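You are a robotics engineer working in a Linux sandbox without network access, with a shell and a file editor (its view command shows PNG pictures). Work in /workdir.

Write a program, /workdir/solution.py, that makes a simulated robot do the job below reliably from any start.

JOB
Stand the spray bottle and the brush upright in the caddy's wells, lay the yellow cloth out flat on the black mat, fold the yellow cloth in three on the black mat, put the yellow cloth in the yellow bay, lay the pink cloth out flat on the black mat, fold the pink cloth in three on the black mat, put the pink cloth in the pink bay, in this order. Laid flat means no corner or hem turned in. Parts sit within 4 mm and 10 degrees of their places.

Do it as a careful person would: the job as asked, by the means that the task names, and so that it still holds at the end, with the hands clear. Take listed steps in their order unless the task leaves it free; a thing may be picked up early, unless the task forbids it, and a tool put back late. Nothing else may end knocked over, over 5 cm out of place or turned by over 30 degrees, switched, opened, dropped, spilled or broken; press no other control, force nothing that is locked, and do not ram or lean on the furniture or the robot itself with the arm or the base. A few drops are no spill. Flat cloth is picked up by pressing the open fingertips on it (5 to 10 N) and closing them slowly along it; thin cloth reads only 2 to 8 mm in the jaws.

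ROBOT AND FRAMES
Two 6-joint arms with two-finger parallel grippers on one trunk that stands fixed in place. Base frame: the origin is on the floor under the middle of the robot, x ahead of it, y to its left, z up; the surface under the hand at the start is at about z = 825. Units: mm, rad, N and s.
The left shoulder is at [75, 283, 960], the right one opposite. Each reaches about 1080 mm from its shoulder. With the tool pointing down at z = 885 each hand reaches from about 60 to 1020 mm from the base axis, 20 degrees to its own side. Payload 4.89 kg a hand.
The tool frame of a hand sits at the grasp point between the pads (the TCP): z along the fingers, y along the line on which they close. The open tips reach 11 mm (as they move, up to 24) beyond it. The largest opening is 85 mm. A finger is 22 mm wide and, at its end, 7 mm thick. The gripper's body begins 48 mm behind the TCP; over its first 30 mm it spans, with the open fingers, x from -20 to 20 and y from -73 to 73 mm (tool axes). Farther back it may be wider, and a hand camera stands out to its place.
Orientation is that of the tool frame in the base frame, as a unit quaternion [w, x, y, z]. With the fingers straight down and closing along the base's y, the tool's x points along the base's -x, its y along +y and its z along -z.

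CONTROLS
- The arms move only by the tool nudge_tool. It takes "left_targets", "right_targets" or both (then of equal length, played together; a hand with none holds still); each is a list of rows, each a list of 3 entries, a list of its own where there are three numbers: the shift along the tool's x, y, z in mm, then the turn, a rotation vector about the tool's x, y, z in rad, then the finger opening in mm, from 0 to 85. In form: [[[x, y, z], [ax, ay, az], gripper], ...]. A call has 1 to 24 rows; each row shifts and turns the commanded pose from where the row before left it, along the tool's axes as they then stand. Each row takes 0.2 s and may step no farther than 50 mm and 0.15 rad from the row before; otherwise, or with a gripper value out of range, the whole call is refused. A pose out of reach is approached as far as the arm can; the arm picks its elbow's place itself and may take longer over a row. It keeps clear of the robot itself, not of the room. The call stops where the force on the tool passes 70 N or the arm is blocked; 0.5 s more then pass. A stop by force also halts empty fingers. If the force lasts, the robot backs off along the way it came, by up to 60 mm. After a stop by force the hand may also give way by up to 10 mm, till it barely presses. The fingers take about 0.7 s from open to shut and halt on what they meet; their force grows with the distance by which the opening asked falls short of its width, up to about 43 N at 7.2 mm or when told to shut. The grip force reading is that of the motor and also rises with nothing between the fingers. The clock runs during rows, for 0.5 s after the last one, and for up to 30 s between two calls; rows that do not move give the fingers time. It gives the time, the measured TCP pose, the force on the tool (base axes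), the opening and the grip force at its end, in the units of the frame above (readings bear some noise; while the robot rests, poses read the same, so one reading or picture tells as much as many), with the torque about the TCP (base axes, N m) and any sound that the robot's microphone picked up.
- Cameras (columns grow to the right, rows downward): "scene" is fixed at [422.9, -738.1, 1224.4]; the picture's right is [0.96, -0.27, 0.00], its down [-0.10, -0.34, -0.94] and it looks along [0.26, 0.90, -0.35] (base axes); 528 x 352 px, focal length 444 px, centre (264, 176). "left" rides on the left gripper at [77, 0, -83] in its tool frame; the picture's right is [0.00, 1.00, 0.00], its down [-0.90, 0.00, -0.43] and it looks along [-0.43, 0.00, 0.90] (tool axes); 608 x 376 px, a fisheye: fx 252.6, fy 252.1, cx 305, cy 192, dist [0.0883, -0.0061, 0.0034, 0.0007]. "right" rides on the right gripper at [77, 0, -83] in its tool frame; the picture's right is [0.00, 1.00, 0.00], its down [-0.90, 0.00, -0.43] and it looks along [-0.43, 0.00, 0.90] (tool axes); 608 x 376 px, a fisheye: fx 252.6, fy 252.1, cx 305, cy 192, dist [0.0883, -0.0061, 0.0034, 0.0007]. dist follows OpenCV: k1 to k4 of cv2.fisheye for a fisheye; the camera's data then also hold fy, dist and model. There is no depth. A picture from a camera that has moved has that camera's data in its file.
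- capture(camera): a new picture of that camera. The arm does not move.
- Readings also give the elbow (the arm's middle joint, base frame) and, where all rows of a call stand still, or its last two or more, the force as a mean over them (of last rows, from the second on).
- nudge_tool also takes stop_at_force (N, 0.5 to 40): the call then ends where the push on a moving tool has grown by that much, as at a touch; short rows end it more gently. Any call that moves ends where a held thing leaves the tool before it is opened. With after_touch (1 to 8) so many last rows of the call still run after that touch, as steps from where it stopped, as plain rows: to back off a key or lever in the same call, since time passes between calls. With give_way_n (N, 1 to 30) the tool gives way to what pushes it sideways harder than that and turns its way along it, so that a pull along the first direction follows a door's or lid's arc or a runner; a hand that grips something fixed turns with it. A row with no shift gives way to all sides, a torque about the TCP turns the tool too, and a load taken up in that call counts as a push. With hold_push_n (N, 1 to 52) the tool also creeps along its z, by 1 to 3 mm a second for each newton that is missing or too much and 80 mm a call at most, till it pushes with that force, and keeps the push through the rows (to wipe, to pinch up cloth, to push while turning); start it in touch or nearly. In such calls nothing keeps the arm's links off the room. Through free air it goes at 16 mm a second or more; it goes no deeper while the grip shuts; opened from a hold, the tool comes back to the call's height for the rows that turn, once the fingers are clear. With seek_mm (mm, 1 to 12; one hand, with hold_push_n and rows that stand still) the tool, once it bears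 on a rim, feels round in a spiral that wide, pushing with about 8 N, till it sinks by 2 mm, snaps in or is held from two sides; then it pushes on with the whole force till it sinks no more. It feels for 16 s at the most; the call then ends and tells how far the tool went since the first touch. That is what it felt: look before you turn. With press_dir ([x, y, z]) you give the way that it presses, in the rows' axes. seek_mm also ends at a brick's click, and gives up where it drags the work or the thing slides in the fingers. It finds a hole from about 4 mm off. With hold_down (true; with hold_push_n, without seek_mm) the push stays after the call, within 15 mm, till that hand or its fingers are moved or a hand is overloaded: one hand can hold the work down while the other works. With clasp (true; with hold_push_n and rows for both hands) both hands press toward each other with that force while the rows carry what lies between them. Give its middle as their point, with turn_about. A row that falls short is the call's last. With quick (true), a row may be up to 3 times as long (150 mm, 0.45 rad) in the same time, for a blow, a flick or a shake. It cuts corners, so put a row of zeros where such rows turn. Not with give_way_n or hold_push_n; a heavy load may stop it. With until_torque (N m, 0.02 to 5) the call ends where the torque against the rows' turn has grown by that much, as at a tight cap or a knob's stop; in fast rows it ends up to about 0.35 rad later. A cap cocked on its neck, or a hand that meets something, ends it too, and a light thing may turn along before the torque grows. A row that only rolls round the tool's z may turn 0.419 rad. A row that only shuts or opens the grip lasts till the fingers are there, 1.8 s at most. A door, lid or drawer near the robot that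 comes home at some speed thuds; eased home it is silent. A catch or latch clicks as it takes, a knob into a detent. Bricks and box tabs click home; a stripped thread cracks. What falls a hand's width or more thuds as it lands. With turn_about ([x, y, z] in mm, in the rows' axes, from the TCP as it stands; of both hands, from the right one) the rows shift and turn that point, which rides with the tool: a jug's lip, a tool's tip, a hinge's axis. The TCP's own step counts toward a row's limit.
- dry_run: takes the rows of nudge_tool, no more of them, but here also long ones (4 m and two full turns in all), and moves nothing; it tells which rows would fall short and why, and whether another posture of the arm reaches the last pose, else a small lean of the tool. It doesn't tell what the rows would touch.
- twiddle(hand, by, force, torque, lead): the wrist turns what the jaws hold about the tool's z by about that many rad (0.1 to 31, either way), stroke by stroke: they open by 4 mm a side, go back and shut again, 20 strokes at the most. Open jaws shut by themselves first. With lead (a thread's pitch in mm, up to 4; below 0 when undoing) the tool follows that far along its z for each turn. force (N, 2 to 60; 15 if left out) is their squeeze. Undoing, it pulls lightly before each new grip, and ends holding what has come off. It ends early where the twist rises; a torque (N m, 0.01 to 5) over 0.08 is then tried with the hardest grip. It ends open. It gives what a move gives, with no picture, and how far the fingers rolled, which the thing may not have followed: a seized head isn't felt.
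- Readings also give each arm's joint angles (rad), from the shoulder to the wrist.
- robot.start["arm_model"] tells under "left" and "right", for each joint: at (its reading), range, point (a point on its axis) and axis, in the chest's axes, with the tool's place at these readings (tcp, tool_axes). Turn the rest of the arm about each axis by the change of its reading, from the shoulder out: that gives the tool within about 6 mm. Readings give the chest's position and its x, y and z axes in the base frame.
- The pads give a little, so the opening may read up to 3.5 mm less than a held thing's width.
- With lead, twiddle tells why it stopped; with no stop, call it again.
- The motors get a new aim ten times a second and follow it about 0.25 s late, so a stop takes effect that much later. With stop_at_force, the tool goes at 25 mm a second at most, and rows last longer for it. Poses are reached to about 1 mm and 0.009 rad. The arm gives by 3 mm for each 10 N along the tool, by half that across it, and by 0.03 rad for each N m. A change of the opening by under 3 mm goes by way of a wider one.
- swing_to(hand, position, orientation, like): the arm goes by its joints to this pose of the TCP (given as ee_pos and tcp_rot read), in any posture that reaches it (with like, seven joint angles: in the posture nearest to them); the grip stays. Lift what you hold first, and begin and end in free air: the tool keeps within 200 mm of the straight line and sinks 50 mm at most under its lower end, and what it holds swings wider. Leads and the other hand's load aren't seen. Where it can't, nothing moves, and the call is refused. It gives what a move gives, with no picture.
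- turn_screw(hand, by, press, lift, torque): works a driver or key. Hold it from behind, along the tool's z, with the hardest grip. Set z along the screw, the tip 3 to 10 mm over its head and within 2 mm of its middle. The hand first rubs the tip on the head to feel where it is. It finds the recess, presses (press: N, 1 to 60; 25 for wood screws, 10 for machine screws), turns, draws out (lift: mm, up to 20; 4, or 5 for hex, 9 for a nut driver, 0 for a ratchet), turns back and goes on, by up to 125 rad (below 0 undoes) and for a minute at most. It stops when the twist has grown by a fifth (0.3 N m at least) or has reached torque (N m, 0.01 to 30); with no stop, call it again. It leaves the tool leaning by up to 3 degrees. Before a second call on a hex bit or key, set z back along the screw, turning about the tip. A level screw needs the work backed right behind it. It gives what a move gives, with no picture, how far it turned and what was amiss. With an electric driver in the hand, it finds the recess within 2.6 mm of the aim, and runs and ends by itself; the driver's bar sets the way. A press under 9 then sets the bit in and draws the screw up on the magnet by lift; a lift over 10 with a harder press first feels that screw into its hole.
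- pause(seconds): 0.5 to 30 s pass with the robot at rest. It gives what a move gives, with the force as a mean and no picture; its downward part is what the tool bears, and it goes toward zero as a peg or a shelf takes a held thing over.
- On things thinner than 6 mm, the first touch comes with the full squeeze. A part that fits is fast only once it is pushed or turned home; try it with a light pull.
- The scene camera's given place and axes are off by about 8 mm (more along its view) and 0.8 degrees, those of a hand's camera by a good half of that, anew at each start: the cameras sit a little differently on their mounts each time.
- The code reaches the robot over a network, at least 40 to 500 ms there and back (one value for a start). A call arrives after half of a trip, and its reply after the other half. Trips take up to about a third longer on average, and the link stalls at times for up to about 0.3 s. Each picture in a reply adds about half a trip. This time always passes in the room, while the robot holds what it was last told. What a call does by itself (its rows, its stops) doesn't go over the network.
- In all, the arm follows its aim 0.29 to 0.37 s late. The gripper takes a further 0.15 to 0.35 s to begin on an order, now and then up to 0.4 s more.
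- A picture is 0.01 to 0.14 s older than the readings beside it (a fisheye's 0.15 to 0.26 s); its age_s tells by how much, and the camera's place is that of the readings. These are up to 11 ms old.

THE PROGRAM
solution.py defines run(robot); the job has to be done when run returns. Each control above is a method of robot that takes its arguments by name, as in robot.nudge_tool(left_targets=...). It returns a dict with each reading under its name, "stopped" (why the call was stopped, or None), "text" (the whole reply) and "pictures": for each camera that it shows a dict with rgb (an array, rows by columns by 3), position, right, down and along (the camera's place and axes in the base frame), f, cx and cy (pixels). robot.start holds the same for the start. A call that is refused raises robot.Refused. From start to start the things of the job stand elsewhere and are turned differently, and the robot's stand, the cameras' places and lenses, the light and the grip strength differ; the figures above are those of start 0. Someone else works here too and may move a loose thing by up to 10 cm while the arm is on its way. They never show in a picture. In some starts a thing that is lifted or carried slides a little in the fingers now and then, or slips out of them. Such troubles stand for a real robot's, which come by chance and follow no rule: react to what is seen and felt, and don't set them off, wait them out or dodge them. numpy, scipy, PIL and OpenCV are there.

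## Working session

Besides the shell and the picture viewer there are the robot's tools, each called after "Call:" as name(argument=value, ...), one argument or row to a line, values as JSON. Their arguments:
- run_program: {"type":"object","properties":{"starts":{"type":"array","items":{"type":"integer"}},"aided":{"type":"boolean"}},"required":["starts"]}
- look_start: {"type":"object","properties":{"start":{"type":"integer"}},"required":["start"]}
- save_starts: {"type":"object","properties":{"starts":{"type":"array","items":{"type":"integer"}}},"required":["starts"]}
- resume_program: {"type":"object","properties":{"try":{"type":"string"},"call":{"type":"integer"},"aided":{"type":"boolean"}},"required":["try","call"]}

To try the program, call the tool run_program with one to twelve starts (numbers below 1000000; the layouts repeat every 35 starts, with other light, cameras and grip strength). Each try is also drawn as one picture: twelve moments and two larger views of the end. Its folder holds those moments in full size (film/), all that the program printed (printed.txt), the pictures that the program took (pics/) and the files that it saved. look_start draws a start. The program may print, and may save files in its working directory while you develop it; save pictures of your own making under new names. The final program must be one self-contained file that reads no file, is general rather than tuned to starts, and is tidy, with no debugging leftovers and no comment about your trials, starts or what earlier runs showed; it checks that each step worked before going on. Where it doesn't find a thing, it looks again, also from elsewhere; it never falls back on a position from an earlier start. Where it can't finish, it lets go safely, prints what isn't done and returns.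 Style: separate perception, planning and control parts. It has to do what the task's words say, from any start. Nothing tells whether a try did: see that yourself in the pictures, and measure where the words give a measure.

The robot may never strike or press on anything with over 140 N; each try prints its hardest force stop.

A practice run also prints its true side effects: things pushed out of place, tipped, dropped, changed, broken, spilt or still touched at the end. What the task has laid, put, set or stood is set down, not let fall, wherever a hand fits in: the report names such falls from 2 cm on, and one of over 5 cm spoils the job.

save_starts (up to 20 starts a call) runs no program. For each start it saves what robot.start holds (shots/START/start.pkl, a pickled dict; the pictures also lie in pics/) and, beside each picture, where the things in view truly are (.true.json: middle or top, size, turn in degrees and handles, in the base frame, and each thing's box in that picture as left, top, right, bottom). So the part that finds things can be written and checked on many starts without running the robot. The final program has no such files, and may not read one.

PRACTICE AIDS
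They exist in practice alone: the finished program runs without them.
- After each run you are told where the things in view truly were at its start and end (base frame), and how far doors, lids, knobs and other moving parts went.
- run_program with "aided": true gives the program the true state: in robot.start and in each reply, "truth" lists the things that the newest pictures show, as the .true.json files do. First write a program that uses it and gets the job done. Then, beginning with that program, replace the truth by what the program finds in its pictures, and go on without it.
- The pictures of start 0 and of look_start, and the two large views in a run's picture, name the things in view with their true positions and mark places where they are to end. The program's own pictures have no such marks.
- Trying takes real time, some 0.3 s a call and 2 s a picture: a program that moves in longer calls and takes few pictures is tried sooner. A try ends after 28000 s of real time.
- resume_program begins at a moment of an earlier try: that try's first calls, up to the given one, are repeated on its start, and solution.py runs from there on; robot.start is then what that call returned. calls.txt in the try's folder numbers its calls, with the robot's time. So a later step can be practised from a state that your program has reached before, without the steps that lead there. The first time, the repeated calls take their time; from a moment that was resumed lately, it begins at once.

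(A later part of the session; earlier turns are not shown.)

```bash
cd /workdir; cat src/21_cloth.py src/10_geometry.py
```

```text
# ----------------------------------------------------------------------------
# Perception: cloth
# ----------------------------------------------------------------------------

Dye = namedtuple("Dye", "hues saturation weights")
DYES = {"yellow": Dye((17, 35), 110, (0.5, 0.5, -1.0)), "pink": Dye((150, 179), 55, (1.0, -1.0, 0.0))}

# A point of the rim that sticks out; trust (0 to 1) tells how much it looks like a cut corner,
# and bends how crooked the rim is after and before it.
Corner = namedtuple("Corner", "at inward trust bends", defaults=((0.0, 0.0),))


def colour_mask(rgb, colour):
    """Where the colour shows, out to half its strength at a blurred edge."""
    dye = DYES[colour]
    hue, saturation, value = cv2.split(cv2.cvtColor(rgb, cv2.COLOR_RGB2HSV))
    strength = cv2.GaussianBlur(rgb.astype(np.float32) @ np.float32(dye.weights), (0, 0), 1.0)
    right_hue = (hue > dye.hues[0]) & (hue < dye.hues[1]) & (value > 25)
    pure = cv2.morphologyEx((right_hue & (saturation > dye.saturation)).astype(np.uint8), cv2.MORPH_OPEN, disc(1))
    if not pure.any():
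        return pure > 0
    core = cv2.erode(cv2.morphologyEx(pure, cv2.MORPH_CLOSE, disc(3)), disc(8))
    full = cv2.dilate(strength * pure, disc(7))
    rim = (cv2.dilate(pure, disc(4)) > 0) & (strength > 0.5 * full) & (strength > 0.25 * np.median(strength[pure > 0]))
    return rim | (core > 0)


def disc(radius):
    return cv2.getStructuringElement(cv2.MORPH_ELLIPSE, (2 * radius + 1,) * 2)


def fit_line(points):
    """Middle, direction (first to last point) and scatter of points along a line."""
    middle = points.mean(0)
    along = np.linalg.svd(points - middle, full_matrices=False)[2][0]
    along = along * np.sign(along @ (points[-1] - points[0]))
    return middle, along, cross2(points - middle, along).std()


class Outline:
    """The rim of a cloth seen from above: points a millimetre apart, anticlockwise; and dark creases within it."""

    def __init__(self, points, hidden, creases):
        self.points, self.hidden, self.creases = points, hidden, creases
        twice = cross2(points, np.roll(points, -1, 0))
        self.area = twice.sum() / 2
        self.centre = ((points + np.roll(points, -1, 0)) * twice[:, None]).sum(0) / (3 * twice.sum())
        self.corners = self._corners()

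    def rim_point(self, i):
        p, n = self.points, len(self.points)
        return Corner(p[i], unit(perp(p[(i + 15) % n] - p[i - 15])), 0.0)

    def _corners(self):
        p, n = self.points, len(self.points)
        before, after = p - np.roll(p, 9, 0), np.roll(p, -9, 0) - p
        turn = np.arctan2(cross2(before, after), (before * after).sum(1))
        corners = []
        for i in np.flatnonzero(turn > deg(25)):
            near = np.arange(i - 12, i + 13) % n
            if turn[i] == turn[near].max() and not self.hidden[near].any():
                inward = unit(perp(unit(p[(i + 20) % n] - p[(i + 3) % n]) + unit(p[i - 3] - p[i - 20])))
                bends = [fit_line(p[(i + s * np.arange(4, 60)) % n])[2] for s in (1, -1)]
                corners.append(Corner(p[i], inward, (self._squareness(i, 18) + self._squareness(i, 40)) / 2, bends))
        return corners

    def _squareness(self, i, leg):
        """How well two straight hems of this length meet in a sharp right angle at point i."""
        p, n = self.points, len(self.points)
        (m0, d0, e0), (m1, d1, e1) = (fit_line(p[(i + s * np.arange(4, leg)) % n]) for s in (-1, 1))
        if abs(cross2(d0, d1)) < 0.3:
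            return 0.0
        meet = m0 + d0 * cross2(m1 - m0, d1) / cross2(d0, d1)
        angle = np.arccos(np.clip(d0 @ d1, -1, 1))
        rounding = max(norm(p[np.arange(i - 8, i + 9) % n] - meet).min() - 1.5, 0)
        return np.exp(-((angle - np.pi / 2) / deg(20)) ** 2 - (rounding / 2.5) ** 2 - ((e0 + e1) * 15 / leg) ** 2)


def find_creases(rgb, rim):
    """The pixels within a contour that lie in narrow shadows."""
    inside = cv2.fillPoly(np.zeros(rgb.shape[:2], np.uint8), [rim], 1)
    red = cv2.GaussianBlur(rgb[..., 0].astype(np.float32), (0, 0), 2) * inside
    depth = cv2.morphologyEx(red, cv2.MORPH_BLACKHAT, disc(14))
    return (depth > 0.07 * np.median(red[inside > 0])) & (cv2.erode(inside, disc(6)) > 0)


def find_cloth(view, frame, colour, allowed, centre=(0, 0), half=270, h=1.0):
    """The outline of the largest patch of the colour within allowed(u, v); None if there is none."""
    step = 0.5
    grid = square_grid(centre, half, step)
    rgb, seen = view.from_above(frame, grid, h)
    seen &= allowed(grid[..., 0], grid[..., 1])
    mask = colour_mask(rgb * seen[..., None], colour).astype(np.uint8)
    rims = cv2.findContours(mask, cv2.RETR_EXTERNAL, cv2.CHAIN_APPROX_NONE)[0]
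    rim = max(rims, key=cv2.contourArea, default=None)
    if rim is None or cv2.contourArea(rim) * step ** 2 < 1500:
        return None
    cols, rows = rim[:, 0].T
    unseen = cv2.dilate(np.pad(~seen, 1, constant_values=True).astype(np.uint8), disc(3))[1:-1, 1:-1]
    points = gaussian_filter1d(grid[rows, cols], 1.5, axis=0, mode="wrap")
    length = np.r_[0, np.cumsum(norm(np.diff(points, axis=0)))]
    even = np.arange(0, length[-1], 1.0)
    hidden = np.interp(even, length, unseen[rows, cols]) > 0
    points = np.stack([np.interp(even, length, points[:, k]) for k in (0, 1)], 1)
    outline = Outline(points, hidden, grid[::2, ::2][find_creases(rgb, rim)[::2, ::2]])
    DEBUG_outline(rgb, grid, outline)
    return outline


class Box:
    """The rectangle that most of an outline follows; its axes a and b are those nearest u and v."""

    def __init__(self, outline):
        p = outline.points[~outline.hidden]
        along = np.roll(p, -8, 0) - np.roll(p, 8, 0)
        headings = np.arctan2(along[:, 1], along[:, 0])
        angle = np.angle(np.exp(4j * headings).sum()) / 4
        for width in deg([20, 10, 5]):
            off = wrap(headings - angle, 0, np.pi / 2)
            angle += np.average(off, weights=np.exp(-(off / width) ** 2) + 1e-9)
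        self.angle, self.axes = angle, np.array([direction(angle), perp(direction(angle))])
        limits = np.zeros((2, 2))
        for k, axis in enumerate(self.axes):
            for side, sign in enumerate((-1, 1)):
                facing = np.abs(wrap(headings - heading(perp(sign * axis)))) < deg(20)
                reach = (p[facing] if facing.sum() > 15 else p) @ axis * sign
                limits[k, side] = sign * np.percentile(reach, 65 if facing.sum() > 15 else 100)
        self.size = limits[:, 1] - limits[:, 0]
        self.centre = limits.mean(1) @ self.axes
        self.outline = outline

    def point(self, ab):
        return self.centre + np.asarray(ab, float) @ self.axes

    def corner(self, signs):
        return self.point(np.asarray(signs) * self.size / 2)

    def inward(self, signs):
        return unit(-np.asarray(signs, float) @ self.axes)

    def missing(self, signs):
        """How far the cloth stays short of a corner of the box, along the diagonal."""
        return ((self.outline.points - self.corner(signs)) @ self.inward(signs)).min()

    def tip(self, signs):
        """The cloth's own corner nearest to one of the box; its trust is nil if the rim is blunt there."""
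        near = [c for c in self.outline.corners if norm(c.at - self.corner(signs)) < 60]
        blunt = Corner(self.corner(signs) + self.missing(signs) * self.inward(signs), self.inward(signs), 0.0)
        return max(near + [blunt], key=lambda corner: corner.trust)

    def misfit(self):
        """How far the outline strays from the box at most."""
        outside = np.abs((self.outline.points - self.centre) @ self.axes.T) - self.size / 2
        return np.abs(outside.max(1)).max()

    def hem_point(self, k, side, across):
        """The point of the rim on one side along axis k, at a given place along the other."""
        local = (self.outline.points - self.centre) @ self.axes.T
        near = local[(local[:, k] * side > 0) & (np.abs(local[:, 1 - k] - across) < 8), k]
        reach = np.median(near) if len(near) else side * self.size[k] / 2
        return self.centre + reach * self.axes[k] + across * self.axes[1 - k]

    def spread(self):
        """Whether the cloth lies open, though perhaps rumpled."""
        return self.outline.area > 0.87 * CLOTH_SIDE ** 2 and np.abs(self.size - CLOTH_SIDE).max() < 28

    def blunt_corners(self):
        return [signs for signs in BOX_CORNERS if self.tip(signs).trust < 0.3]

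    def creased_at(self, signs):
        """Whether shadows on the cloth show a fold on top of it at a corner."""
        return (norm(self.outline.creases - self.corner(signs)) < 2 * self.missing(signs) + 25).sum() > 10

    def _on_mat(self):
        return np.abs(self.outline.points).max() < MAT_SIDE / 2 - 3 and abs(self.angle) < deg(8)

    def flat(self):
        """Whether the cloth lies on the mat at its full size, with straight hems and four sharp corners."""
        return (self.outline.area > 0.97 * CLOTH_SIDE ** 2 and np.abs(self.size - CLOTH_SIDE).max() < 6 and self._on_mat()
                and self.misfit() < 6 and not self.blunt_corners() and max(map(self.missing, BOX_CORNERS)) < 5)

    def nearly_flat(self):
        """Whether it lies so but for small tucks at its rim."""
        return (self.outline.area > 0.94 * CLOTH_SIDE ** 2 and np.abs(self.size - CLOTH_SIDE).max() < 12 and self._on_mat()
                and self.misfit() < 15)

    def folded_to(self, width):
        slack = 0.06 * width + 6
        return abs(self.size[0] - width) < slack and abs(self.size[1] - CLOTH_SIDE) < 16 and self.misfit() < slack + 1


BOX_CORNERS = ((-1, -1), (1, -1), (1, 1), (-1, 1))

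# A folded cloth in its bay: its middle and its turn, in the bay's frame.
Strip = namedtuple("Strip", "centre angle")


def trailing(view, mat, colour, u):
    """How far cloth that hangs from the hands, on the mat's line at u, reaches out behind them."""
    grid = square_grid((0, 0), MAT_SIDE / 2, 1.0)
    rgb, seen = view.from_above(mat, grid)
    behind = u - grid[colour_mask(rgb * seen[..., None], colour), 0]
    return np.sort(behind)[-200] if len(behind) > 200 else 0.0


class BayPicture:
    """A bay and its surroundings from above, a pixel to the millimetre. Its floor has the colour of its cloth,
    so the cloth is found by what has changed since a picture of the empty bay."""

    HALF = 190

    def __init__(self, view, bay):
        self.bay, self.grid = bay, square_grid((0, 0), self.HALF, 1.0)
        self.rgb, self.seen = view.from_above(bay, self.grid, 3.0)
        self.wall_tops = view.from_above(bay, self.grid, WALL_HEIGHT)[0]
        self.light = np.log(cv2.GaussianBlur(self.rgb.astype(np.float32), (0, 0), 1.2) + 10)

    def strip(self, empty):
        """The folded cloth, found by the shadow along its edges; None if no strip of the right size shows."""
        change, options = (self.light - empty.light)[..., 0], []
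        ticks = self.grid[0, :, 0]
        for angle in deg(np.arange(-12, 12.1, 1.0)):
            turn = cv2.getRotationMatrix2D((self.HALF - 0.5,) * 2, -np.degrees(angle), 1.0)
            upright = cv2.warpAffine(change, turn, change.shape)[::-1]
            sides, side_steps = paired_edges(ticks, upright[np.abs(ticks) < 105].mean(0), 56, (76, 96))
            between = (ticks > sides[0] + 8) & (ticks < sides[1] - 8)
            ends, end_steps = paired_edges(ticks, upright[:, between].mean(1), 139, (232, 262))
            options.append((np.r_[side_steps, end_steps], Strip(turned(np.array([sides.mean(), ends.mean()]), angle), angle)))
        steps, strip = max(options, key=lambda option: option[0] @ (1, 1, 0.3, 0.3))
        log('   strip', strip, (steps * 1000).round())
        return strip if steps.mean() > 0.014 and steps[1:].min() > 0.005 else None

    def over_walls(self, colour):
        """Along how many millimetres the bay's walls are covered with the colour."""
        points, normals = rectangle_rim(BAY_SIZE + 5, 1.0, 0.0)
        across = points[:, None] + normals[:, None] * np.arange(-3, 4)[:, None]
        cols, rows = np.int32(self.HALF + across[..., 0]), np.int32(self.HALF - across[..., 1])
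        hue, saturation, _ = cv2.split(cv2.cvtColor(self.wall_tops[rows, cols], cv2.COLOR_RGB2HSV))
        dye = DYES[colour]
        return ((hue > dye.hues[0]) & (hue < dye.hues[1]) & (saturation > 0.8 * dye.saturation)).all(1).sum()

    def likely_cloth(self, empty, colour):
        """Places that have the colour, in the base frame: first those round which most has changed."""
        seen = self.seen & empty.seen
        change = self.light - empty.light
        change = np.abs(change - np.median(change[seen], 0)).max(-1) * seen
        coloured = cv2.erode(np.uint8(colour_mask(self.rgb, colour) & seen), disc(6))
        evidence = (cv2.GaussianBlur(np.minimum(change, 0.2), (0, 0), 22) * coloured)[::12, ::12].ravel()
        order = np.argsort(-evidence)
        return self.bay.world(self.grid[::12, ::12].reshape(-1, 2)[order[evidence[order] > 0.01]])


def paired_edges(ticks, profile, reach, widths):
    """Where a profile rises most and, so much farther on, falls most; and by how much a millimetre."""
    slope = gaussian_filter1d(profile, 1.5, order=1)
    width = ticks[None] - ticks[:, None]
    allowed = (ticks[:, None] > -reach) & (ticks[None] < reach) & (width >= widths[0]) & (width <= widths[1])
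    low, high = np.unravel_index(np.argmax(np.where(allowed, slope[:, None] - slope[None], -np.inf)), width.shape)
    return ticks[[low, high]], np.array([slope[low], -slope[high]])
from collections import namedtuple
from functools import partial
from itertools import permutations, product

import cv2
import numpy as np
from scipy.ndimage import gaussian_filter1d, map_coordinates, maximum_filter1d
from scipy.optimize import least_squares
from scipy.spatial.transform import Rotation

# ----------------------------------------------------------------------------
# Known sizes (mm) and shared geometry
# ----------------------------------------------------------------------------

LEFT, RIGHT = HANDS = ("left", "right")
OTHER = {LEFT: RIGHT, RIGHT: LEFT}
TABLE_Z = 825.0
MAT_SIDE, MAT_THICKNESS = 306.0, 2.0
TABLE_EDGE = -165.0             # on the mat's two sides toward the robot, from its middle
CLOTH_SIDE = 246.0
CADDY_SIZE, CADDY_FLOOR = np.array([244.0, 338.0]), 4.0
WALL_HEIGHT, WELL_HEIGHT, WELL_DEPTH = 22.0, 28.0, 24.5         # over the caddy's floor
BAYS = {"yellow": np.array([-60.0, 25.0]), "pink": np.array([60.0, 25.0])}      # in the caddy's frame
BAY_SIZE = np.array([114.0, 280.0])
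TIP = 24.0                      # nearly shut fingertips reach this far beyond the TCP
OPEN = 85.0
UP = np.array([0.0, 0.0, 1.0])
U, V = np.eye(2)

deg = np.radians
UPRIGHT = np.zeros(2)

# The place of a hand's shut fingertips, the heading that its camera looks toward, its opening and
# the lean of its fingers (a level vector: the way they point, as long as the angle). None: as before.
Pose = namedtuple("Pose", "p yaw grip lean", defaults=(None,) * 4)


class Failed(Exception):
    """A step that could not be done."""


def unit(v):
    v = np.asarray(v, float)
    return v / max(np.linalg.norm(v), 1e-9)


def norm(v):
    return np.linalg.norm(v, axis=-1)


def cross2(a, b):
    return a[..., 0] * b[..., 1] - a[..., 1] * b[..., 0]


def perp(v):
    return np.array([-v[1], v[0]])


def heading(v):
    return np.arctan2(v[1], v[0])


def direction(angle):
    return np.array([np.cos(angle), np.sin(angle)])


def turned(v, angle):
    return v * np.cos(angle) + perp(v) * np.sin(angle)


def wrap(angle, around=0.0, period=2 * np.pi):
    return around + (angle - around + period / 2) % period - period / 2


def spin(angle):
    return Rotation.from_euler("z", angle).as_matrix()


def tool_axes(pose):
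    tilt = Rotation.from_rotvec([pose.lean[1], -pose.lean[0], 0.0]).as_matrix()
    return tilt @ spin(pose.yaw) @ np.diag([-1.0, 1.0, -1.0])


def tcp(pose):
    return pose.p - TIP * tool_axes(pose)[:, 2]


def yaw_and_lean(axes):
    lean = unit(axes[:2, 2]) * np.arccos(np.clip(-axes[2, 2], -1, 1))
    level = Rotation.from_rotvec([lean[1], -lean[0], 0.0]).as_matrix().T @ axes
    return heading(-level[:, 0]), lean


def blend(a, b, t):
    return Pose(*(x + (y - x) * t for x, y in zip(a, b)))


class Frame:
    """A level frame: u and v lie along a surface, h is the height over it."""

    def __init__(self, origin, yaw):
        self.origin, self.yaw, self.axes = np.array(origin, float), yaw, spin(yaw)

    def world(self, uv, h=0.0):
        uv = np.asarray(uv, float)[..., :2]
        local = np.concatenate([uv, np.broadcast_to(h, uv.shape[:-1])[..., None]], -1)
        return self.origin + local @ self.axes.T

    def local(self, p):
        return (np.asarray(p, float) - self.origin) @ self.axes

    def along(self, uv):
        """A direction on the surface, in the base frame."""
        return self.axes[:, :2] @ uv
```

```bash
cd /workdir; cat src/31_holds.py src/32_grips.py; cat dev/dbg.py
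```

```text
# ----------------------------------------------------------------------------
# Planning: how the bottle and the brush are held and carried
# ----------------------------------------------------------------------------

# The left hand's hold on a standing thing: the fingertips' height on it, the fingers' angle to it (below 0
# with the camera on the upper side), and the opening that the hand comes with.
Hold = namedtuple("Hold", "height tilt opening")
HOLDS = {BOTTLE.name: [Hold(48.0, deg(tilt), 70.0) for tilt in (0, -20, -30)],
         BRUSH.name: [Hold(36.0, deg(tilt), 50.0) for tilt in (-30, -36, -42)]}
# Any hand's grasp on a thing in any place: how far along it and how far below its axis the fingertips go,
# and the hand's yaw, its tilt along that yaw and its opening.
Grasp = namedtuple("Grasp", "hand along depth yaw tilt opening")
RIGHTING_TILT = deg(45)
CLEAR = 140.0                   # height at which the fingers pass over everything on the table
YAWS = deg(np.arange(-360, 361, 10.0))
LIFTS = (16.0, 32.0, 48.0, 70.0, 100.0, 135.0)
SPARE_PLACES = ((20.0, 20.0), (-50.0, 90.0), (60.0, -50.0))


def holding_pose(hold, foot, yaw):
    """The hand's pose with that hold on a thing that stands on foot."""
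    lean = hold.tilt * direction(yaw)
    return Pose(foot + np.r_[8 * lean, hold.height], yaw, hold.opening, lean)


def grasping_pose(grasp, sighting):
    """The hand's pose with that grasp on a thing, closing square to the way it leans."""
    yaw = grasp.yaw if stands(sighting) else wrap(heading(sighting.axis), grasp.yaw, np.pi)
    p = sighting.foot + grasp.along * sighting.axis - grasp.depth * UP
    p[2] = max(p[2], TABLE_Z + CADDY_FLOOR) + 11 * np.sin(abs(grasp.tilt))
    return Pose(p, yaw, grasp.opening, grasp.tilt * direction(yaw))


def raised(pose, by):
    return pose._replace(p=pose.p + by * UP)


def within_arm(hand, pose, rise):
    """Whether the arm takes up a pose, and the same one so much higher."""
    return all(in_roll_range(hand, p.p, p.yaw) and reaches(hand, p.p, p.lean) for p in (pose, raised(pose, rise)))


class HoldPlanner:
    """Chooses holds and headings that the arms reach, with the most room round the hand."""

    def __init__(self, mat, obstacles):
        self.mat, self.obstacles, self.heaps = mat, obstacles, np.zeros((0, 4))

    def _best_yaw(self, thing, hold, foot, liking):
        poses = [holding_pose(hold, foot, yaw) for yaw in YAWS]
        options = [(self.obstacles.room(LEFT, pose, thing.name), pose) for pose in poses if within_arm(LEFT, pose, 60.0)]
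        return max([(min(room, 18.0) + liking(pose), pose.yaw) for room, pose in options if room > 2], default=(0, None))[1]

    def to_well(self, thing, foot, well):
        """The hold in which to take a standing thing to its well, and the yaws at both ends; None if there is none."""
        for hold in HOLDS[thing.name]:
            end = self._best_yaw(thing, hold, well, lambda pose: -2 * abs(pose.yaw - arm_heading(LEFT, well)))
            start = None if end is None else self._best_yaw(
                thing, hold, foot,
                lambda pose: 0.5 * min(room_among(self.heaps, *hand_balls(LEFT, pose)), 10.0) - 1.5 * abs(pose.yaw - end))
            if start is not None:
                return hold, start, end
        return None

    def carrying(self, thing, hold, start, end):
        """The way of an upright thing from one foot and yaw to another: low over what is beneath, and slow at its end."""
        length = norm(end[0] - start[0])
        count = int(length / 12 + abs(end[1] - start[1]) / ROW_TURN) + 2
        places = [(start[0][:2] * (1 - t) + end[0][:2] * t, start[1] * (1 - t) + end[1] * t) for t in np.linspace(0, 1, count)]

        def clear(place, yaw, lift):
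            foot = np.r_[place, TABLE_Z + lift]
            load = thing_balls(thing, foot, UP)
            return min(self.obstacles.room(LEFT, holding_pose(hold, foot, yaw), thing.name) + 6,
                       self.obstacles.room_for(*load, thing.name), room_among(self.heaps, *load)) > 14
        lifts = [next((lift for lift in LIFTS if clear(*place, lift)), LIFTS[-1]) for place in places]
        lifts = maximum_filter1d(lifts, 9)
        kept = [k for k in range(count) if k % 2 == 0 or (count - 1 - k) * length / count < 130]
        return [holding_pose(hold, np.r_[places[k][0], TABLE_Z + lifts[k]], places[k][1])._replace(grip=0.0) for k in kept]

    def righting(self, thing, sighting):
        """The left hand's grasp on a lying thing from which a quarter turn stands it up; None if there is none."""
        yaw = wrap(heading(sighting.axis), arm_heading(LEFT, sighting.foot))
        grasp = Grasp(LEFT, 0.45 * thing.length, thing.width / 2 - 2, yaw, -RIGHTING_TILT, thing.width + 26)
        pose = grasping_pose(grasp, sighting)
        fits = abs(sighting.axis[2]) < 0.15 and within_arm(LEFT, pose, 130.0) and self.obstacles.room(LEFT, pose, thing.name) > 0
        return grasp if fits else None

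    def fetching(self, thing, sighting):
        """The grasp from above with most room for the fingers, and that room."""
        hand = RIGHT if self.mat.local(sighting.foot)[1] < 150 else LEFT
        yaws = YAWS[::3] if stands(sighting) else heading(sighting.axis) + np.pi * np.arange(-2, 3)
        depths = (0.0,) if sighting.axis[2] > 0.7 else (thing.width / 2 - 2, 3.0) + (-6.0,) * (thing is BOTTLE)
        options = []
        for share, depth, yaw, tilt, play in product((0.45, 0.6, 0.25), depths, yaws, deg([0, -25, 25]), (22, 9)):
            grasp = Grasp(hand, share * thing.length, depth, yaw, tilt, thing.width + play)
            pose = grasping_pose(grasp, sighting)
            if within_arm(hand, pose, 90.0):
                room = self.obstacles.room(hand, pose, thing.name)
                merit = (min(room, 4.0) + 0.1 * depth + 0.08 * play - 4 * abs(share - 0.45) - 3 * abs(tilt)
                         - 0.2 * abs(yaw - arm_heading(hand, pose.p)))
                options.append((merit, grasp, room))
        if not options:
            raise Failed(f"the {thing.name} is out of reach")
        return max(options, key=lambda option: option[0])[1:]

    def rolling(self, thing, sighting, grasp):
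        """The level way in which a lying thing has most room to be rolled."""
        aside = np.r_[perp(unit(sighting.axis[:2])), 0.0]
        return max((aside, -aside), key=lambda way: self.obstacles.room(
            grasp.hand, grasping_pose(grasp, sighting._replace(foot=sighting.foot + 25 * way)), thing.name))

    def setting_aside(self, hand, thing, pose, axis, upright):
        """The pose on a free part of the mat for a hand that took a thing with this axis in that pose.

        It leaves the thing upright, or else lying across the left arm's way, from where that can right it.
        """
        spare = max((self.mat.world(place) for place in SPARE_PLACES),
                    key=lambda p: min(self.obstacles.room_for(p[None], np.zeros(1), thing.name), 110.0))
        ahead = direction(pose.yaw)
        pitch = np.arctan2(axis[:2] @ ahead, axis[2])
        tilt = pose.lean @ ahead + pitch - (0.0 if upright else np.copysign(np.pi / 2, pitch))
        yaws = YAWS if upright else arm_heading(LEFT, spare) + np.pi * np.arange(-2.5, 3)
        poses = [Pose(spare + 11 * np.sin(abs(tilt)) * UP, yaw, 0.0, tilt * direction(yaw)) for yaw in yaws]
        return max(poses, key=lambda p: (within_arm(hand, p, CLEAR), self.obstacles.room(hand, raised(p, 35.0), thing.name) > 5,
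                                         -abs(p.yaw - pose.yaw)))


# ----------------------------------------------------------------------------
# Planning: where and how to pinch cloth (places and directions in the mat's frame)
# ----------------------------------------------------------------------------

CORNER_OPENING, CORNER_LIP, CORNER_MARGIN = 34.0, 7.0, 17.0
SURE = 0.58                     # trust from which a tip counts as a cut corner
NEXT_CORNER = 215.0             # from the jaws, a hem's other end is nearer than this, the opposite corner farther
LEAST_GAP, LEAST_ROOM = 8.0, 6.0

# A pinch: its middle, the way from the outer finger to the inner one, the hand's yaw and lean,
# the opening that it starts with, the trust that it takes a corner, and that corner's bisector.
Pinch = namedtuple("Pinch", "at inward yaw lean opening trust bisector")

# A lane to lay cloth in: the way it is drawn, the left hand's side, the hands' way (pairs of distance along
# the lane and height), where the held corners end (middle between them, and half their distance), and its merit.
Lane = namedtuple("Lane", "drag left way middle half merit")
OVER_EDGE = ((TABLE_EDGE - 40, 265.0), (TABLE_EDGE - 40, 130.0), (TABLE_EDGE + 15, 70.0))
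FROM_ABOVE = np.array([(0.0, 270.0), (30.0, 225.0), (100.0, 175.0), (175.0, 115.0)])
HALF = CLOTH_SIDE / 2
AWAY_LANES = (Lane(V, -U, OVER_EDGE, HALF * V, HALF, 30.0), Lane(U, V, OVER_EDGE, HALF * U, HALF, 30.0))
BACK_LANES = (Lane(-V, -U, FROM_ABOVE - (205, 0), -HALF * V, HALF, 10.0),
              Lane(-U, V, FROM_ABOVE - (145, 0), -HALF * U, HALF, 0.0))
DIAGONAL_LANE = Lane(-U, V, 0.85 * FROM_ABOVE - (135, 0), np.array([-100.0, 30.0]), np.sqrt(2) * HALF, 0.0)

# How to lay cloth held at two corners: the lane and, for each hand, its pinch, its turn on the way and where it ends.
Lay = namedtuple("Lay", "lane pinches turns ends merit")


def pair_merit(a, b, distance):
    """How likely two tips with these trusts are to be the ends of one hem."""
    return a * b * np.interp(distance, [150, 190, 262, 290], [0, 1, 1, 0])


def from_tip(pinch):
    """The way from a corner's tip to the shut jaws, with the cloth laid flat."""
    aside = np.sqrt(2) * pinch.bisector - pinch.inward
    return (CORNER_LIP + CORNER_OPENING) * pinch.inward + CORNER_MARGIN * aside


class Planner:
    """Chooses poses on the mat that the arms reach and that keep clear of things and of each other."""

    def __init__(self, mat, obstacles):
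        self.mat, self.obstacles = mat, obstacles

    def pose(self, pinch, h=0.0):
        """The pose with a pinch's open fingertips h over the mat."""
        rise = 11 * np.sin(norm(pinch.lean)) - tip_rise(pinch.opening)
        return Pose(self.mat.world(pinch.at, h + rise), pinch.yaw, pinch.opening, pinch.lean)

    def pinches(self, hand, rim, inset, opening, may_lean=False):
        """The pinches that close square to the rim at a point, the least rolled first."""
        at = rim.at + inset * rim.inward
        above = self.mat.world(at, 60.0)
        across = self.mat.along(perp(rim.inward))[:2]
        lean = lean_to_reach(hand, above, across * np.sign(across @ outward(hand, above)))
        if norm(lean) > (deg(32) if may_lean else 0):
            return []
        yaws = self.mat.yaw + heading(rim.inward) + np.pi * (np.arange(-3, 3) + 0.5)
        options = [Pinch(at, rim.inward, yaw, lean, opening, rim.trust, rim.inward)
                   for yaw in sorted(yaws, key=lambda yaw: abs(yaw - arm_heading(hand, above)))
                   if in_roll_range(hand, above, yaw)]
        return [p for p in options if self.obstacles.room(hand, self.pose(p)) > LEAST_ROOM]

    def corner_pinches(self, hand, corner, may_lean=False):
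        """The pinches that close along either hem of a corner, as cloth pleats best that way."""
        options = []
        for side, bend in zip((-1, 1), corner.bends):
            along, aside = turned(corner.inward, side * deg(45)), turned(corner.inward, -side * deg(45))
            rim = Corner(corner.at + CORNER_MARGIN * aside, along, corner.trust - 0.02 * min(bend, 4))
            options += [pinch._replace(bisector=corner.inward) for pinch in
                        self.pinches(hand, rim, CORNER_LIP + CORNER_OPENING / 2, CORNER_OPENING, may_lean)]
        return options

    def single(self, outline, rng):
        """The left hand's pinch that most likely takes a corner; None if it reaches no rim."""
        options = []
        for corner in outline.corners:
            options += self.corner_pinches(LEFT, corner, True) if corner.trust > 0.25 else []
        rims = [outline.rim_point(i) for i in range(0, len(outline.points), 30) if not outline.hidden[i]]
        for rim in outline.corners + rims:
            options += self.pinches(LEFT, rim._replace(trust=0.0), 30.0, 40.0, True)

        def merit(pinch):
            facing = direction(pinch.yaw - self.mat.yaw) @ turned(pinch.bisector, deg(45))
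            return (pinch.trust + norm(pinch.at - outline.centre) / 600 - norm(pinch.lean) / 3 + 0.04 * facing
                    - self.trail_turn(pinch)[1] + rng.uniform(0, 0.03))
        return max(options, key=merit, default=None)

    def trail_turn(self, pinch, offset=0.0):
        """The left hand's turn that lets the cloth trail behind its corner, and its cost."""
        best = heading(-V) - heading(pinch.bisector) + offset
        turns = [(wrap(best) + k * np.pi, 0.3 * (k % 2)) for k in range(-2, 3)]
        return min(((turn, cost + 0.02 * abs(turn)) for turn, cost in turns
                    if all(in_roll_range(LEFT, self.mat.world((0, v)), pinch.yaw + turn) for v in (-110, 250))),
                   key=lambda option: option[1])

    def hem(self, outline, open_side, rng):
        """The best lay that starts with pinching two sure corners of one hem; None if there is none.

        open_side is the way toward the loose hem of a cloth known to be folded, else zero.
        """
        sure, options = [corner for corner in outline.corners if corner.trust > SURE], []
        for a, b in permutations(sure, 2):
            merit = pair_merit(a.trust, b.trust, norm(a.at - b.at))
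            lay = merit > 0.25 and self.lay(self.corner_pinches(LEFT, a), self.corner_pinches(RIGHT, b))
            if lay:
                loose = unit(a.at + b.at - 2 * outline.centre) @ open_side
                options.append((merit + lay.merit / 120 + 0.4 * loose + rng.uniform(0, 0.15), lay))
        return max(options, key=lambda option: option[0], default=(0, None))[1]

    def second(self, outline, held, may_be_opposite, least_trust):
        """The lay for the right hand taking the corner opposite the left hand's, or else the next one."""
        for opposite in (True, False)[not may_be_opposite:]:
            near, far = (NEXT_CORNER, 340.0) if opposite else (135.0, NEXT_CORNER + 30 * (not may_be_opposite))
            for corner in sorted(outline.corners, key=lambda corner: -corner.trust):
                if corner.trust >= least_trust - 0.15 * opposite and near <= norm(corner.at - held.at) < far:
                    toward = self.mat.along(unit(corner.at - held.at))[:2]
                    leaning = [held._replace(lean=angle * toward) for angle in deg([0, 14, 28])]
                    lay = self.lay(leaning, self.corner_pinches(RIGHT, corner), opposite)
                    if lay:
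                        return lay
        return None

    def lay(self, lefts, rights, diagonal=False):
        """Chooses among each hand's pinches and among the lanes that keep the cloth's upper face up."""
        options = []
        for left, right in product(lefts, rights):
            hem = left.at - right.at
            if abs(wrap(self.mat.yaw + heading(hem) - np.pi / 2)) < deg(100):
                lanes = AWAY_LANES if cross2(hem, left.bisector + right.bisector) > 0 else BACK_LANES
                options += [self._lay_in(lane, {LEFT: left, RIGHT: right}) for lane in ([DIAGONAL_LANE] if diagonal else lanes)]
        return max(filter(None, options), key=lambda lay: lay.merit, default=None)

    def _lay_in(self, lane, pinches):
        """The lay with these pinches in a lane; None if the wrists or the room between the hands don't allow it."""
        left, right = pinches[LEFT], pinches[RIGHT]
        swing = wrap(heading(lane.left) - heading(left.at - right.at))
        inward = {h: -SIDE[h] * lane.left - lane.drag * (lane is not DIAGONAL_LANE) for h in HANDS}
        turns = {h: wrap(heading(inward[h]) - heading(pinches[h].bisector), swing) for h in HANDS}
        ends = {h: lane.middle + SIDE[h] * lane.half * lane.left + turned(from_tip(pinches[h]), turns[h]) for h in HANDS}
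        places = {h: [self.mat.world(ends[h] - t * lane.drag) for t in (290, 0)] for h in HANDS}
        if not all(in_roll_range(h, p, pinches[h].yaw + turns[h]) for h in HANDS for p in places[h]):
            return None
        gaps = [gap_between(self.pose(left), self.pose(right, h)) for h in (0.0, 40.0)]
        for t in (0.0, 0.5, 1.0):
            gaps.append(gap_between(*(Pose(places[h][1], pinches[h].yaw + swing * (1 - t) + turns[h] * t, 0.0, UPRIGHT)
                                      for h in HANDS)))
        rolled = sum(abs(pinches[h].yaw - arm_heading(h, places[h][1])) for h in HANDS)
        across_hem = sum(abs(turned(pinches[h].inward, turns[h]) @ lane.drag) for h in HANDS)
        merit = lane.merit + min(*gaps, 20.0) + 15 * across_hem - rolled - 4 * abs(swing) - 30 * norm(left.lean)
        return Lay(lane, pinches, turns, ends, merit) if min(gaps) > LEAST_GAP else None

    def pair(self, corners, inset, opening):
        """A pinch for each hand at its own place on the rim, with the most room between the hands."""
        options = [{LEFT: left, RIGHT: right} for left in self.pinches(LEFT, corners[LEFT], inset, opening)
                   for right in self.pinches(RIGHT, corners[RIGHT], inset, opening)]
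        return max(options, key=lambda o: min(gap_between(self.pose(o[LEFT]), self.pose(o[RIGHT])), 60.0), default=None)

    def view(self, hand, centre, looks, yaw):
        """A pose from which a hand's camera sees the table round a place, looking along one of these ways."""
        height, ahead = (231.0, 24.0) if hand == RIGHT else (180.0, -10.0)
        poses = [Pose(self.mat.world(centre + ahead * look, height), self.mat.yaw + heading(look) + k * 2 * np.pi,
                      OPEN, UPRIGHT) for look in looks for k in (-1, 0, 1)]
        pose = min((p for p in poses if in_roll_range(hand, p.p, p.yaw)), key=lambda p: abs(p.yaw - yaw))
        while not reaches(hand, pose.p):
            pose = pose._replace(p=pose.p - np.r_[10 * outward(hand, pose.p), 0.0])
        return pose

    def free_yaw(self, hand, places, yaw):
        """The yaw nearest to the given one at which shut fingers stand freely on these places."""
        def merit(turn):
            poses = [Pose(self.mat.world(at), yaw + turn, 0.0, UPRIGHT) for at in places]
            allowed = all(in_roll_range(hand, pose.p, pose.yaw) for pose in poses)
            return allowed, min(15.0, *(self.obstacles.room(hand, pose) for pose in poses)), -abs(turn)
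        return yaw + max(deg(np.arange(-180, 181, 20.0)), key=merit)


def square_for(box):
    """The flat cloth's place nearest to a box that lies well within the mat: middle and axes."""
    angle = np.clip(box.angle, -deg(5), deg(5))
    play = MAT_SIDE / 2 - 14 - HALF * (np.cos(angle) + abs(np.sin(angle)))
    return np.clip(box.centre, -play, play), np.array([direction(angle), perp(direction(angle))])


def corner_moves(box):
    """For each corner of a box, the place to press and the shift that brings it to its place on the mat."""
    centre, axes = square_for(box)
    moves = {}
    for signs in BOX_CORNERS:
        tip, goal = box.tip(signs), centre + np.array(signs) * HALF @ axes
        sharp = tip.trust > 0.3
        moves[signs] = (tip.at + (16 if sharp else 38) * box.inward(signs), goal - (tip.at if sharp else box.corner(signs)))
    return moves


def by_hand(moves, pair):
    right, left = sorted(pair, key=lambda signs: 1.1 * signs[1] - signs[0])
    return {LEFT: moves[left], RIGHT: moves[right]}


def smoothing_moves(box):
    """Which two corners to draw where: by hand, the place to press and its shift."""
    moves = corner_moves(box)
    pull = {signs: -shift @ box.inward(signs) for signs, (_, shift) in moves.items()}
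    if norm(square_for(box)[0] - box.centre) > 16:
        return by_hand(moves, sorted(BOX_CORNERS, key=pull.get)[2:])
    diagonals = BOX_CORNERS[::2], BOX_CORNERS[1::2]
    return by_hand(moves, max(diagonals, key=lambda pair: sum(norm(moves[s][1]) + pull[s] for s in pair)))


def stretching_moves(box):
    """The moves that draw a wave out where the cloth is narrowest from hem to hem; None if it has none."""
    chords = [[box.hem_point(k, side, across) for side in (-1, 1)] for k in (0, 1) for across in range(-80, 81, 40)]
    low, high = min(chords, key=lambda ends: norm(ends[1] - ends[0]))
    short, out = CLOTH_SIDE - norm(high - low), unit(high - low)
    if short < 4:
        return None
    ends = {tuple(side * out): (end - 14 * side * out, side * (short / 2 + 1) * out) for side, end in ((-1, low), (1, high))}
    return by_hand(ends, list(ends))


def unrolling_moves(box, signs, on_top):
    """The moves that roll a turned corner out: one on top is stroked outward, one beneath drawn inward."""
    moves, opposite = corner_moves(box), (-signs[0], -signs[1])
    depth, inward = box.missing(signs), box.inward(signs)
    start, length = (0.7 * depth + 6, -2 * depth - 12) if on_top else (8.0, 1.6 * depth + 12)
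    moves[signs] = (box.corner(signs) + (depth + start) * inward, length * inward)
    moves[opposite] = (moves[opposite][0], np.zeros(2))
    return by_hand(moves, (signs, opposite))

import time, json, os
T0 = time.time()
def truth(r, name):
    for t in r.get('truth') or []:
        if t['name'] == name: return t
def log(*a):
    with open('log.txt', 'a') as f: print(*a, file=f)
def say(H, tag, *hs):
    r = H.reading
    log(tag, 't', r['t'], *[f"{h[0]} w{r[h + '_gripper_width']}" for h in hs], 'wall %.0f' % (time.time() - T0))
def load_view(f, hand=None, opening=85, mount=np.zeros(6)):
    p = json.load(open(f[:-4] + '.json')); p['rgb'] = cv2.imread(f)[..., ::-1].copy()
    return View(p, hand or ('left' if 'left' in f else 'right'), opening, mount)
np.set_printoptions(precision=2, suppress=True, linewidth=160)
_n = [0]
def DEBUG_outline(rgb, grid, o, tag=''):
    img = np.ascontiguousarray(rgb[..., ::-1]); step = grid[0, 1, 0] - grid[0, 0, 0]
    px = lambda p: (int((p[0] - grid[0, 0, 0]) / step), int((grid[0, 0, 1] - p[1]) / step))
    for p in o.points[::6]: cv2.circle(img, px(p), 1, (255, 255, 0))
    for p in o.points[o.hidden]: cv2.circle(img, px(p), 1, (255, 0, 255))
    for k in o.corners:
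        cv2.line(img, px(k.at - 3 * k.inward), px(k.at - 14 * k.inward), (0, 0, 255), 2)
        cv2.putText(img, '%d' % (100 * k.trust), px(k.at - 22 * k.inward), 0, 1.1, (0, 200, 0), 3)
    cv2.putText(img, 'A=%d' % (o.area / 100), (5, img.shape[0] - 10), 0, 1.2, (0, 0, 255), 2)
    _n[0] += 1
    cv2.imwrite('top_%02d%s.jpg' % (_n[0], tag), img)

def DEBUG_stop(H, part, arrived):
    st = H.reading['stopped']
    if st and 'as much as was asked' in st: return
    log('  !! SHORT', st, *[(h, p[-1].p.round(), round(float(np.degrees(p[-1].yaw))), H.pos(h), round(float(np.degrees(H.aim[h].yaw)))) for h, p in part.items()], H.reading['text'].split('chest axes')[-1][50:])
def variant(robot):
    x = round(float(robot.start['pictures']['left']['position'][0]))
    return {517: 0, 485: 1, 482: 2, 483: 2, 305: 3, 545: 4, 477: 5}.get(x, 0)
def DEBUG_follow(H, hand, path, here, askew, options):
    with open('follow.txt', 'a') as f:
        print(H.reading['t'], hand, 'err', (here.p - path[-1].p).round(1), 'askew %.3f' % askew, 'laststep %.0f' % (norm(path[-1].p - path[-2].p) if len(path) > 1 else -1), 'F', H.force(hand), options, bool(H.reading['stopped']), file=f)
def DEBUG_gap(H, paths):
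    g = H.least_gap(paths)
    if g < 10: log('  !! GAP', round(g), 't', H.reading['t'])
_s = [0]
def DEBUG_snap(H, hand, tag):
    _s[0] += 1; cv2.imwrite('s%02d_%s_%s.jpg' % (_s[0], hand[0], tag), H.look(hand).rgb[40:310, 155:455, ::-1])

def DEBUG_level(H, hands, idle):
    for h in hands:
        ax = direction(H.aim[h].yaw)
        log('   lvl', h[0], 'tilt %.1f' % (1000 * H.axes(h)[2, 1]), 'tq %.0f' % ((H.torque(h) - idle[h])[:2] @ ax), 'Fz %.1f' % H.force(h)[2], 'z %.1f' % (H.pos(h)[2] - 827 + tip_rise(H.aim[h].grip)))
def variant(robot): return int(robot.start['pictures']['left']['rgb'].astype(int).sum()) % 1009

def DEBUG_caddy(m, n, p, grow):
    side = {}
    for mi, ni, pi in zip(m, n, p): side.setdefault(('yp'[int(pi[0] > 0)], int(ni[0]), int(ni[1])), []).append(mi)
    log('   caddyfit grow %.2f' % grow, {''.join(map(str, k)): (round(float(np.median(v)), 1), len(v)) for k, v in sorted(side.items())})
def DEBUG_well(thing, circle, good): log('   wellfit', thing.name, circle.round(2), good.sum())

def DEBUG_box(J, box):
    log('BOX', box.centre.round(), box.size.round(), round(np.degrees(box.angle), 1), [round(box.missing(s)) for s in BOX_CORNERS], [int(100 * box.tip(s).trust) for s in BOX_CORNERS], round(box.misfit(), 1), 'cr', len(box.outline.creases), 'A %.3f' % (box.outline.area / CLOTH_SIDE ** 2), DEBUG_true(J, J.mat))
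def kinds(lay): return ''.join('Q' if abs(turned(lay.pinches[h].inward, lay.turns[h]) @ lay.lane.left) > 0.7 else 'P' for h in HANDS)
def DEBUG_drop(job, thing, poses): return poses

LAST = {}
def DEBUG_watch(robot):
    class R:
        start, Refused = robot.start, robot.Refused
        def __getattr__(s, k): return getattr(robot, k)
        def capture(s, **k):
            r = robot.capture(**k); LAST['r'] = r; return r
    return R()
def DEBUG_true(J, F):
    t = truth(LAST.get('r', {}), J.colour + ' cloth')
    if not t: return ''
    c = F.local(t['corners']); c = c[np.argsort(np.arctan2(*(c - c.mean(0))[:, 1::-1].T))]
    return 'TRUE %s top %.0f %s' % (F.local(t['centre']).round(1), t['top_z'] - F.origin[2], ' '.join('%.0f,%.0f,%.0f' % tuple(p) for p in c))
def DEBUG_folded(J, tag, box):
    log(tag, box.centre.round(1), box.size.round(), round(np.degrees(box.angle), 1), round(box.misfit(), 1), box.folded_to(STRIP_WIDTH), DEBUG_true(J, J.mat))
NAMES = {'spray bottle': 'screen spray bottle', 'brush': 'dusting brush'}
def DEBUG_thing(thing):
    t = truth(LAST.get('r', {}), NAMES[thing.name])
    return 'TRUE %s top %s' % (t.get('centre'), t.get('top_z')) if t else ''
def DEBUG_begin(robot):
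    global VAR
    robot = DEBUG_watch(robot); VAR = variant(robot); log('VAR', VAR); DEBUG_setup()
    return robot
def DEBUG_setup(): pass
def DEBUG_colours(): return DYES
FORCE = []
def DEBUG_force(J, what):
    if (J.colour, what) in FORCE:
        FORCE.remove((J.colour, what)); log('FORCED', what); return True
    return False
def DEBUG_lose(J):
    for h in HANDS:
        if DEBUG_force(J, 'lose ' + h): J.hands.move({h: Pose(grip=20.0)}); J.hands.move({h: Pose(J.hands.aim[h].p + 25 * UP)}); J.hands.move({h: [Pose(grip=0.0), Pose(J.hands.aim[h].p - 25 * UP)]}, rest=3)
def DEBUG_bay(J, view):
    import pickle
    _s[0] += 1; t = truth(LAST.get('r', {}), J.colour + ' cloth'); b = J._bay()
    pickle.dump((view.__dict__, b.origin, b.yaw, J.colour, t), open('bay%02d.pkl' % _s[0], 'wb'))
    cv2.imwrite('bay%02d.jpg' % _s[0], view.from_above(b, square_grid((0, 0), 170, 0.7), 3.0)[0][..., ::-1])
```

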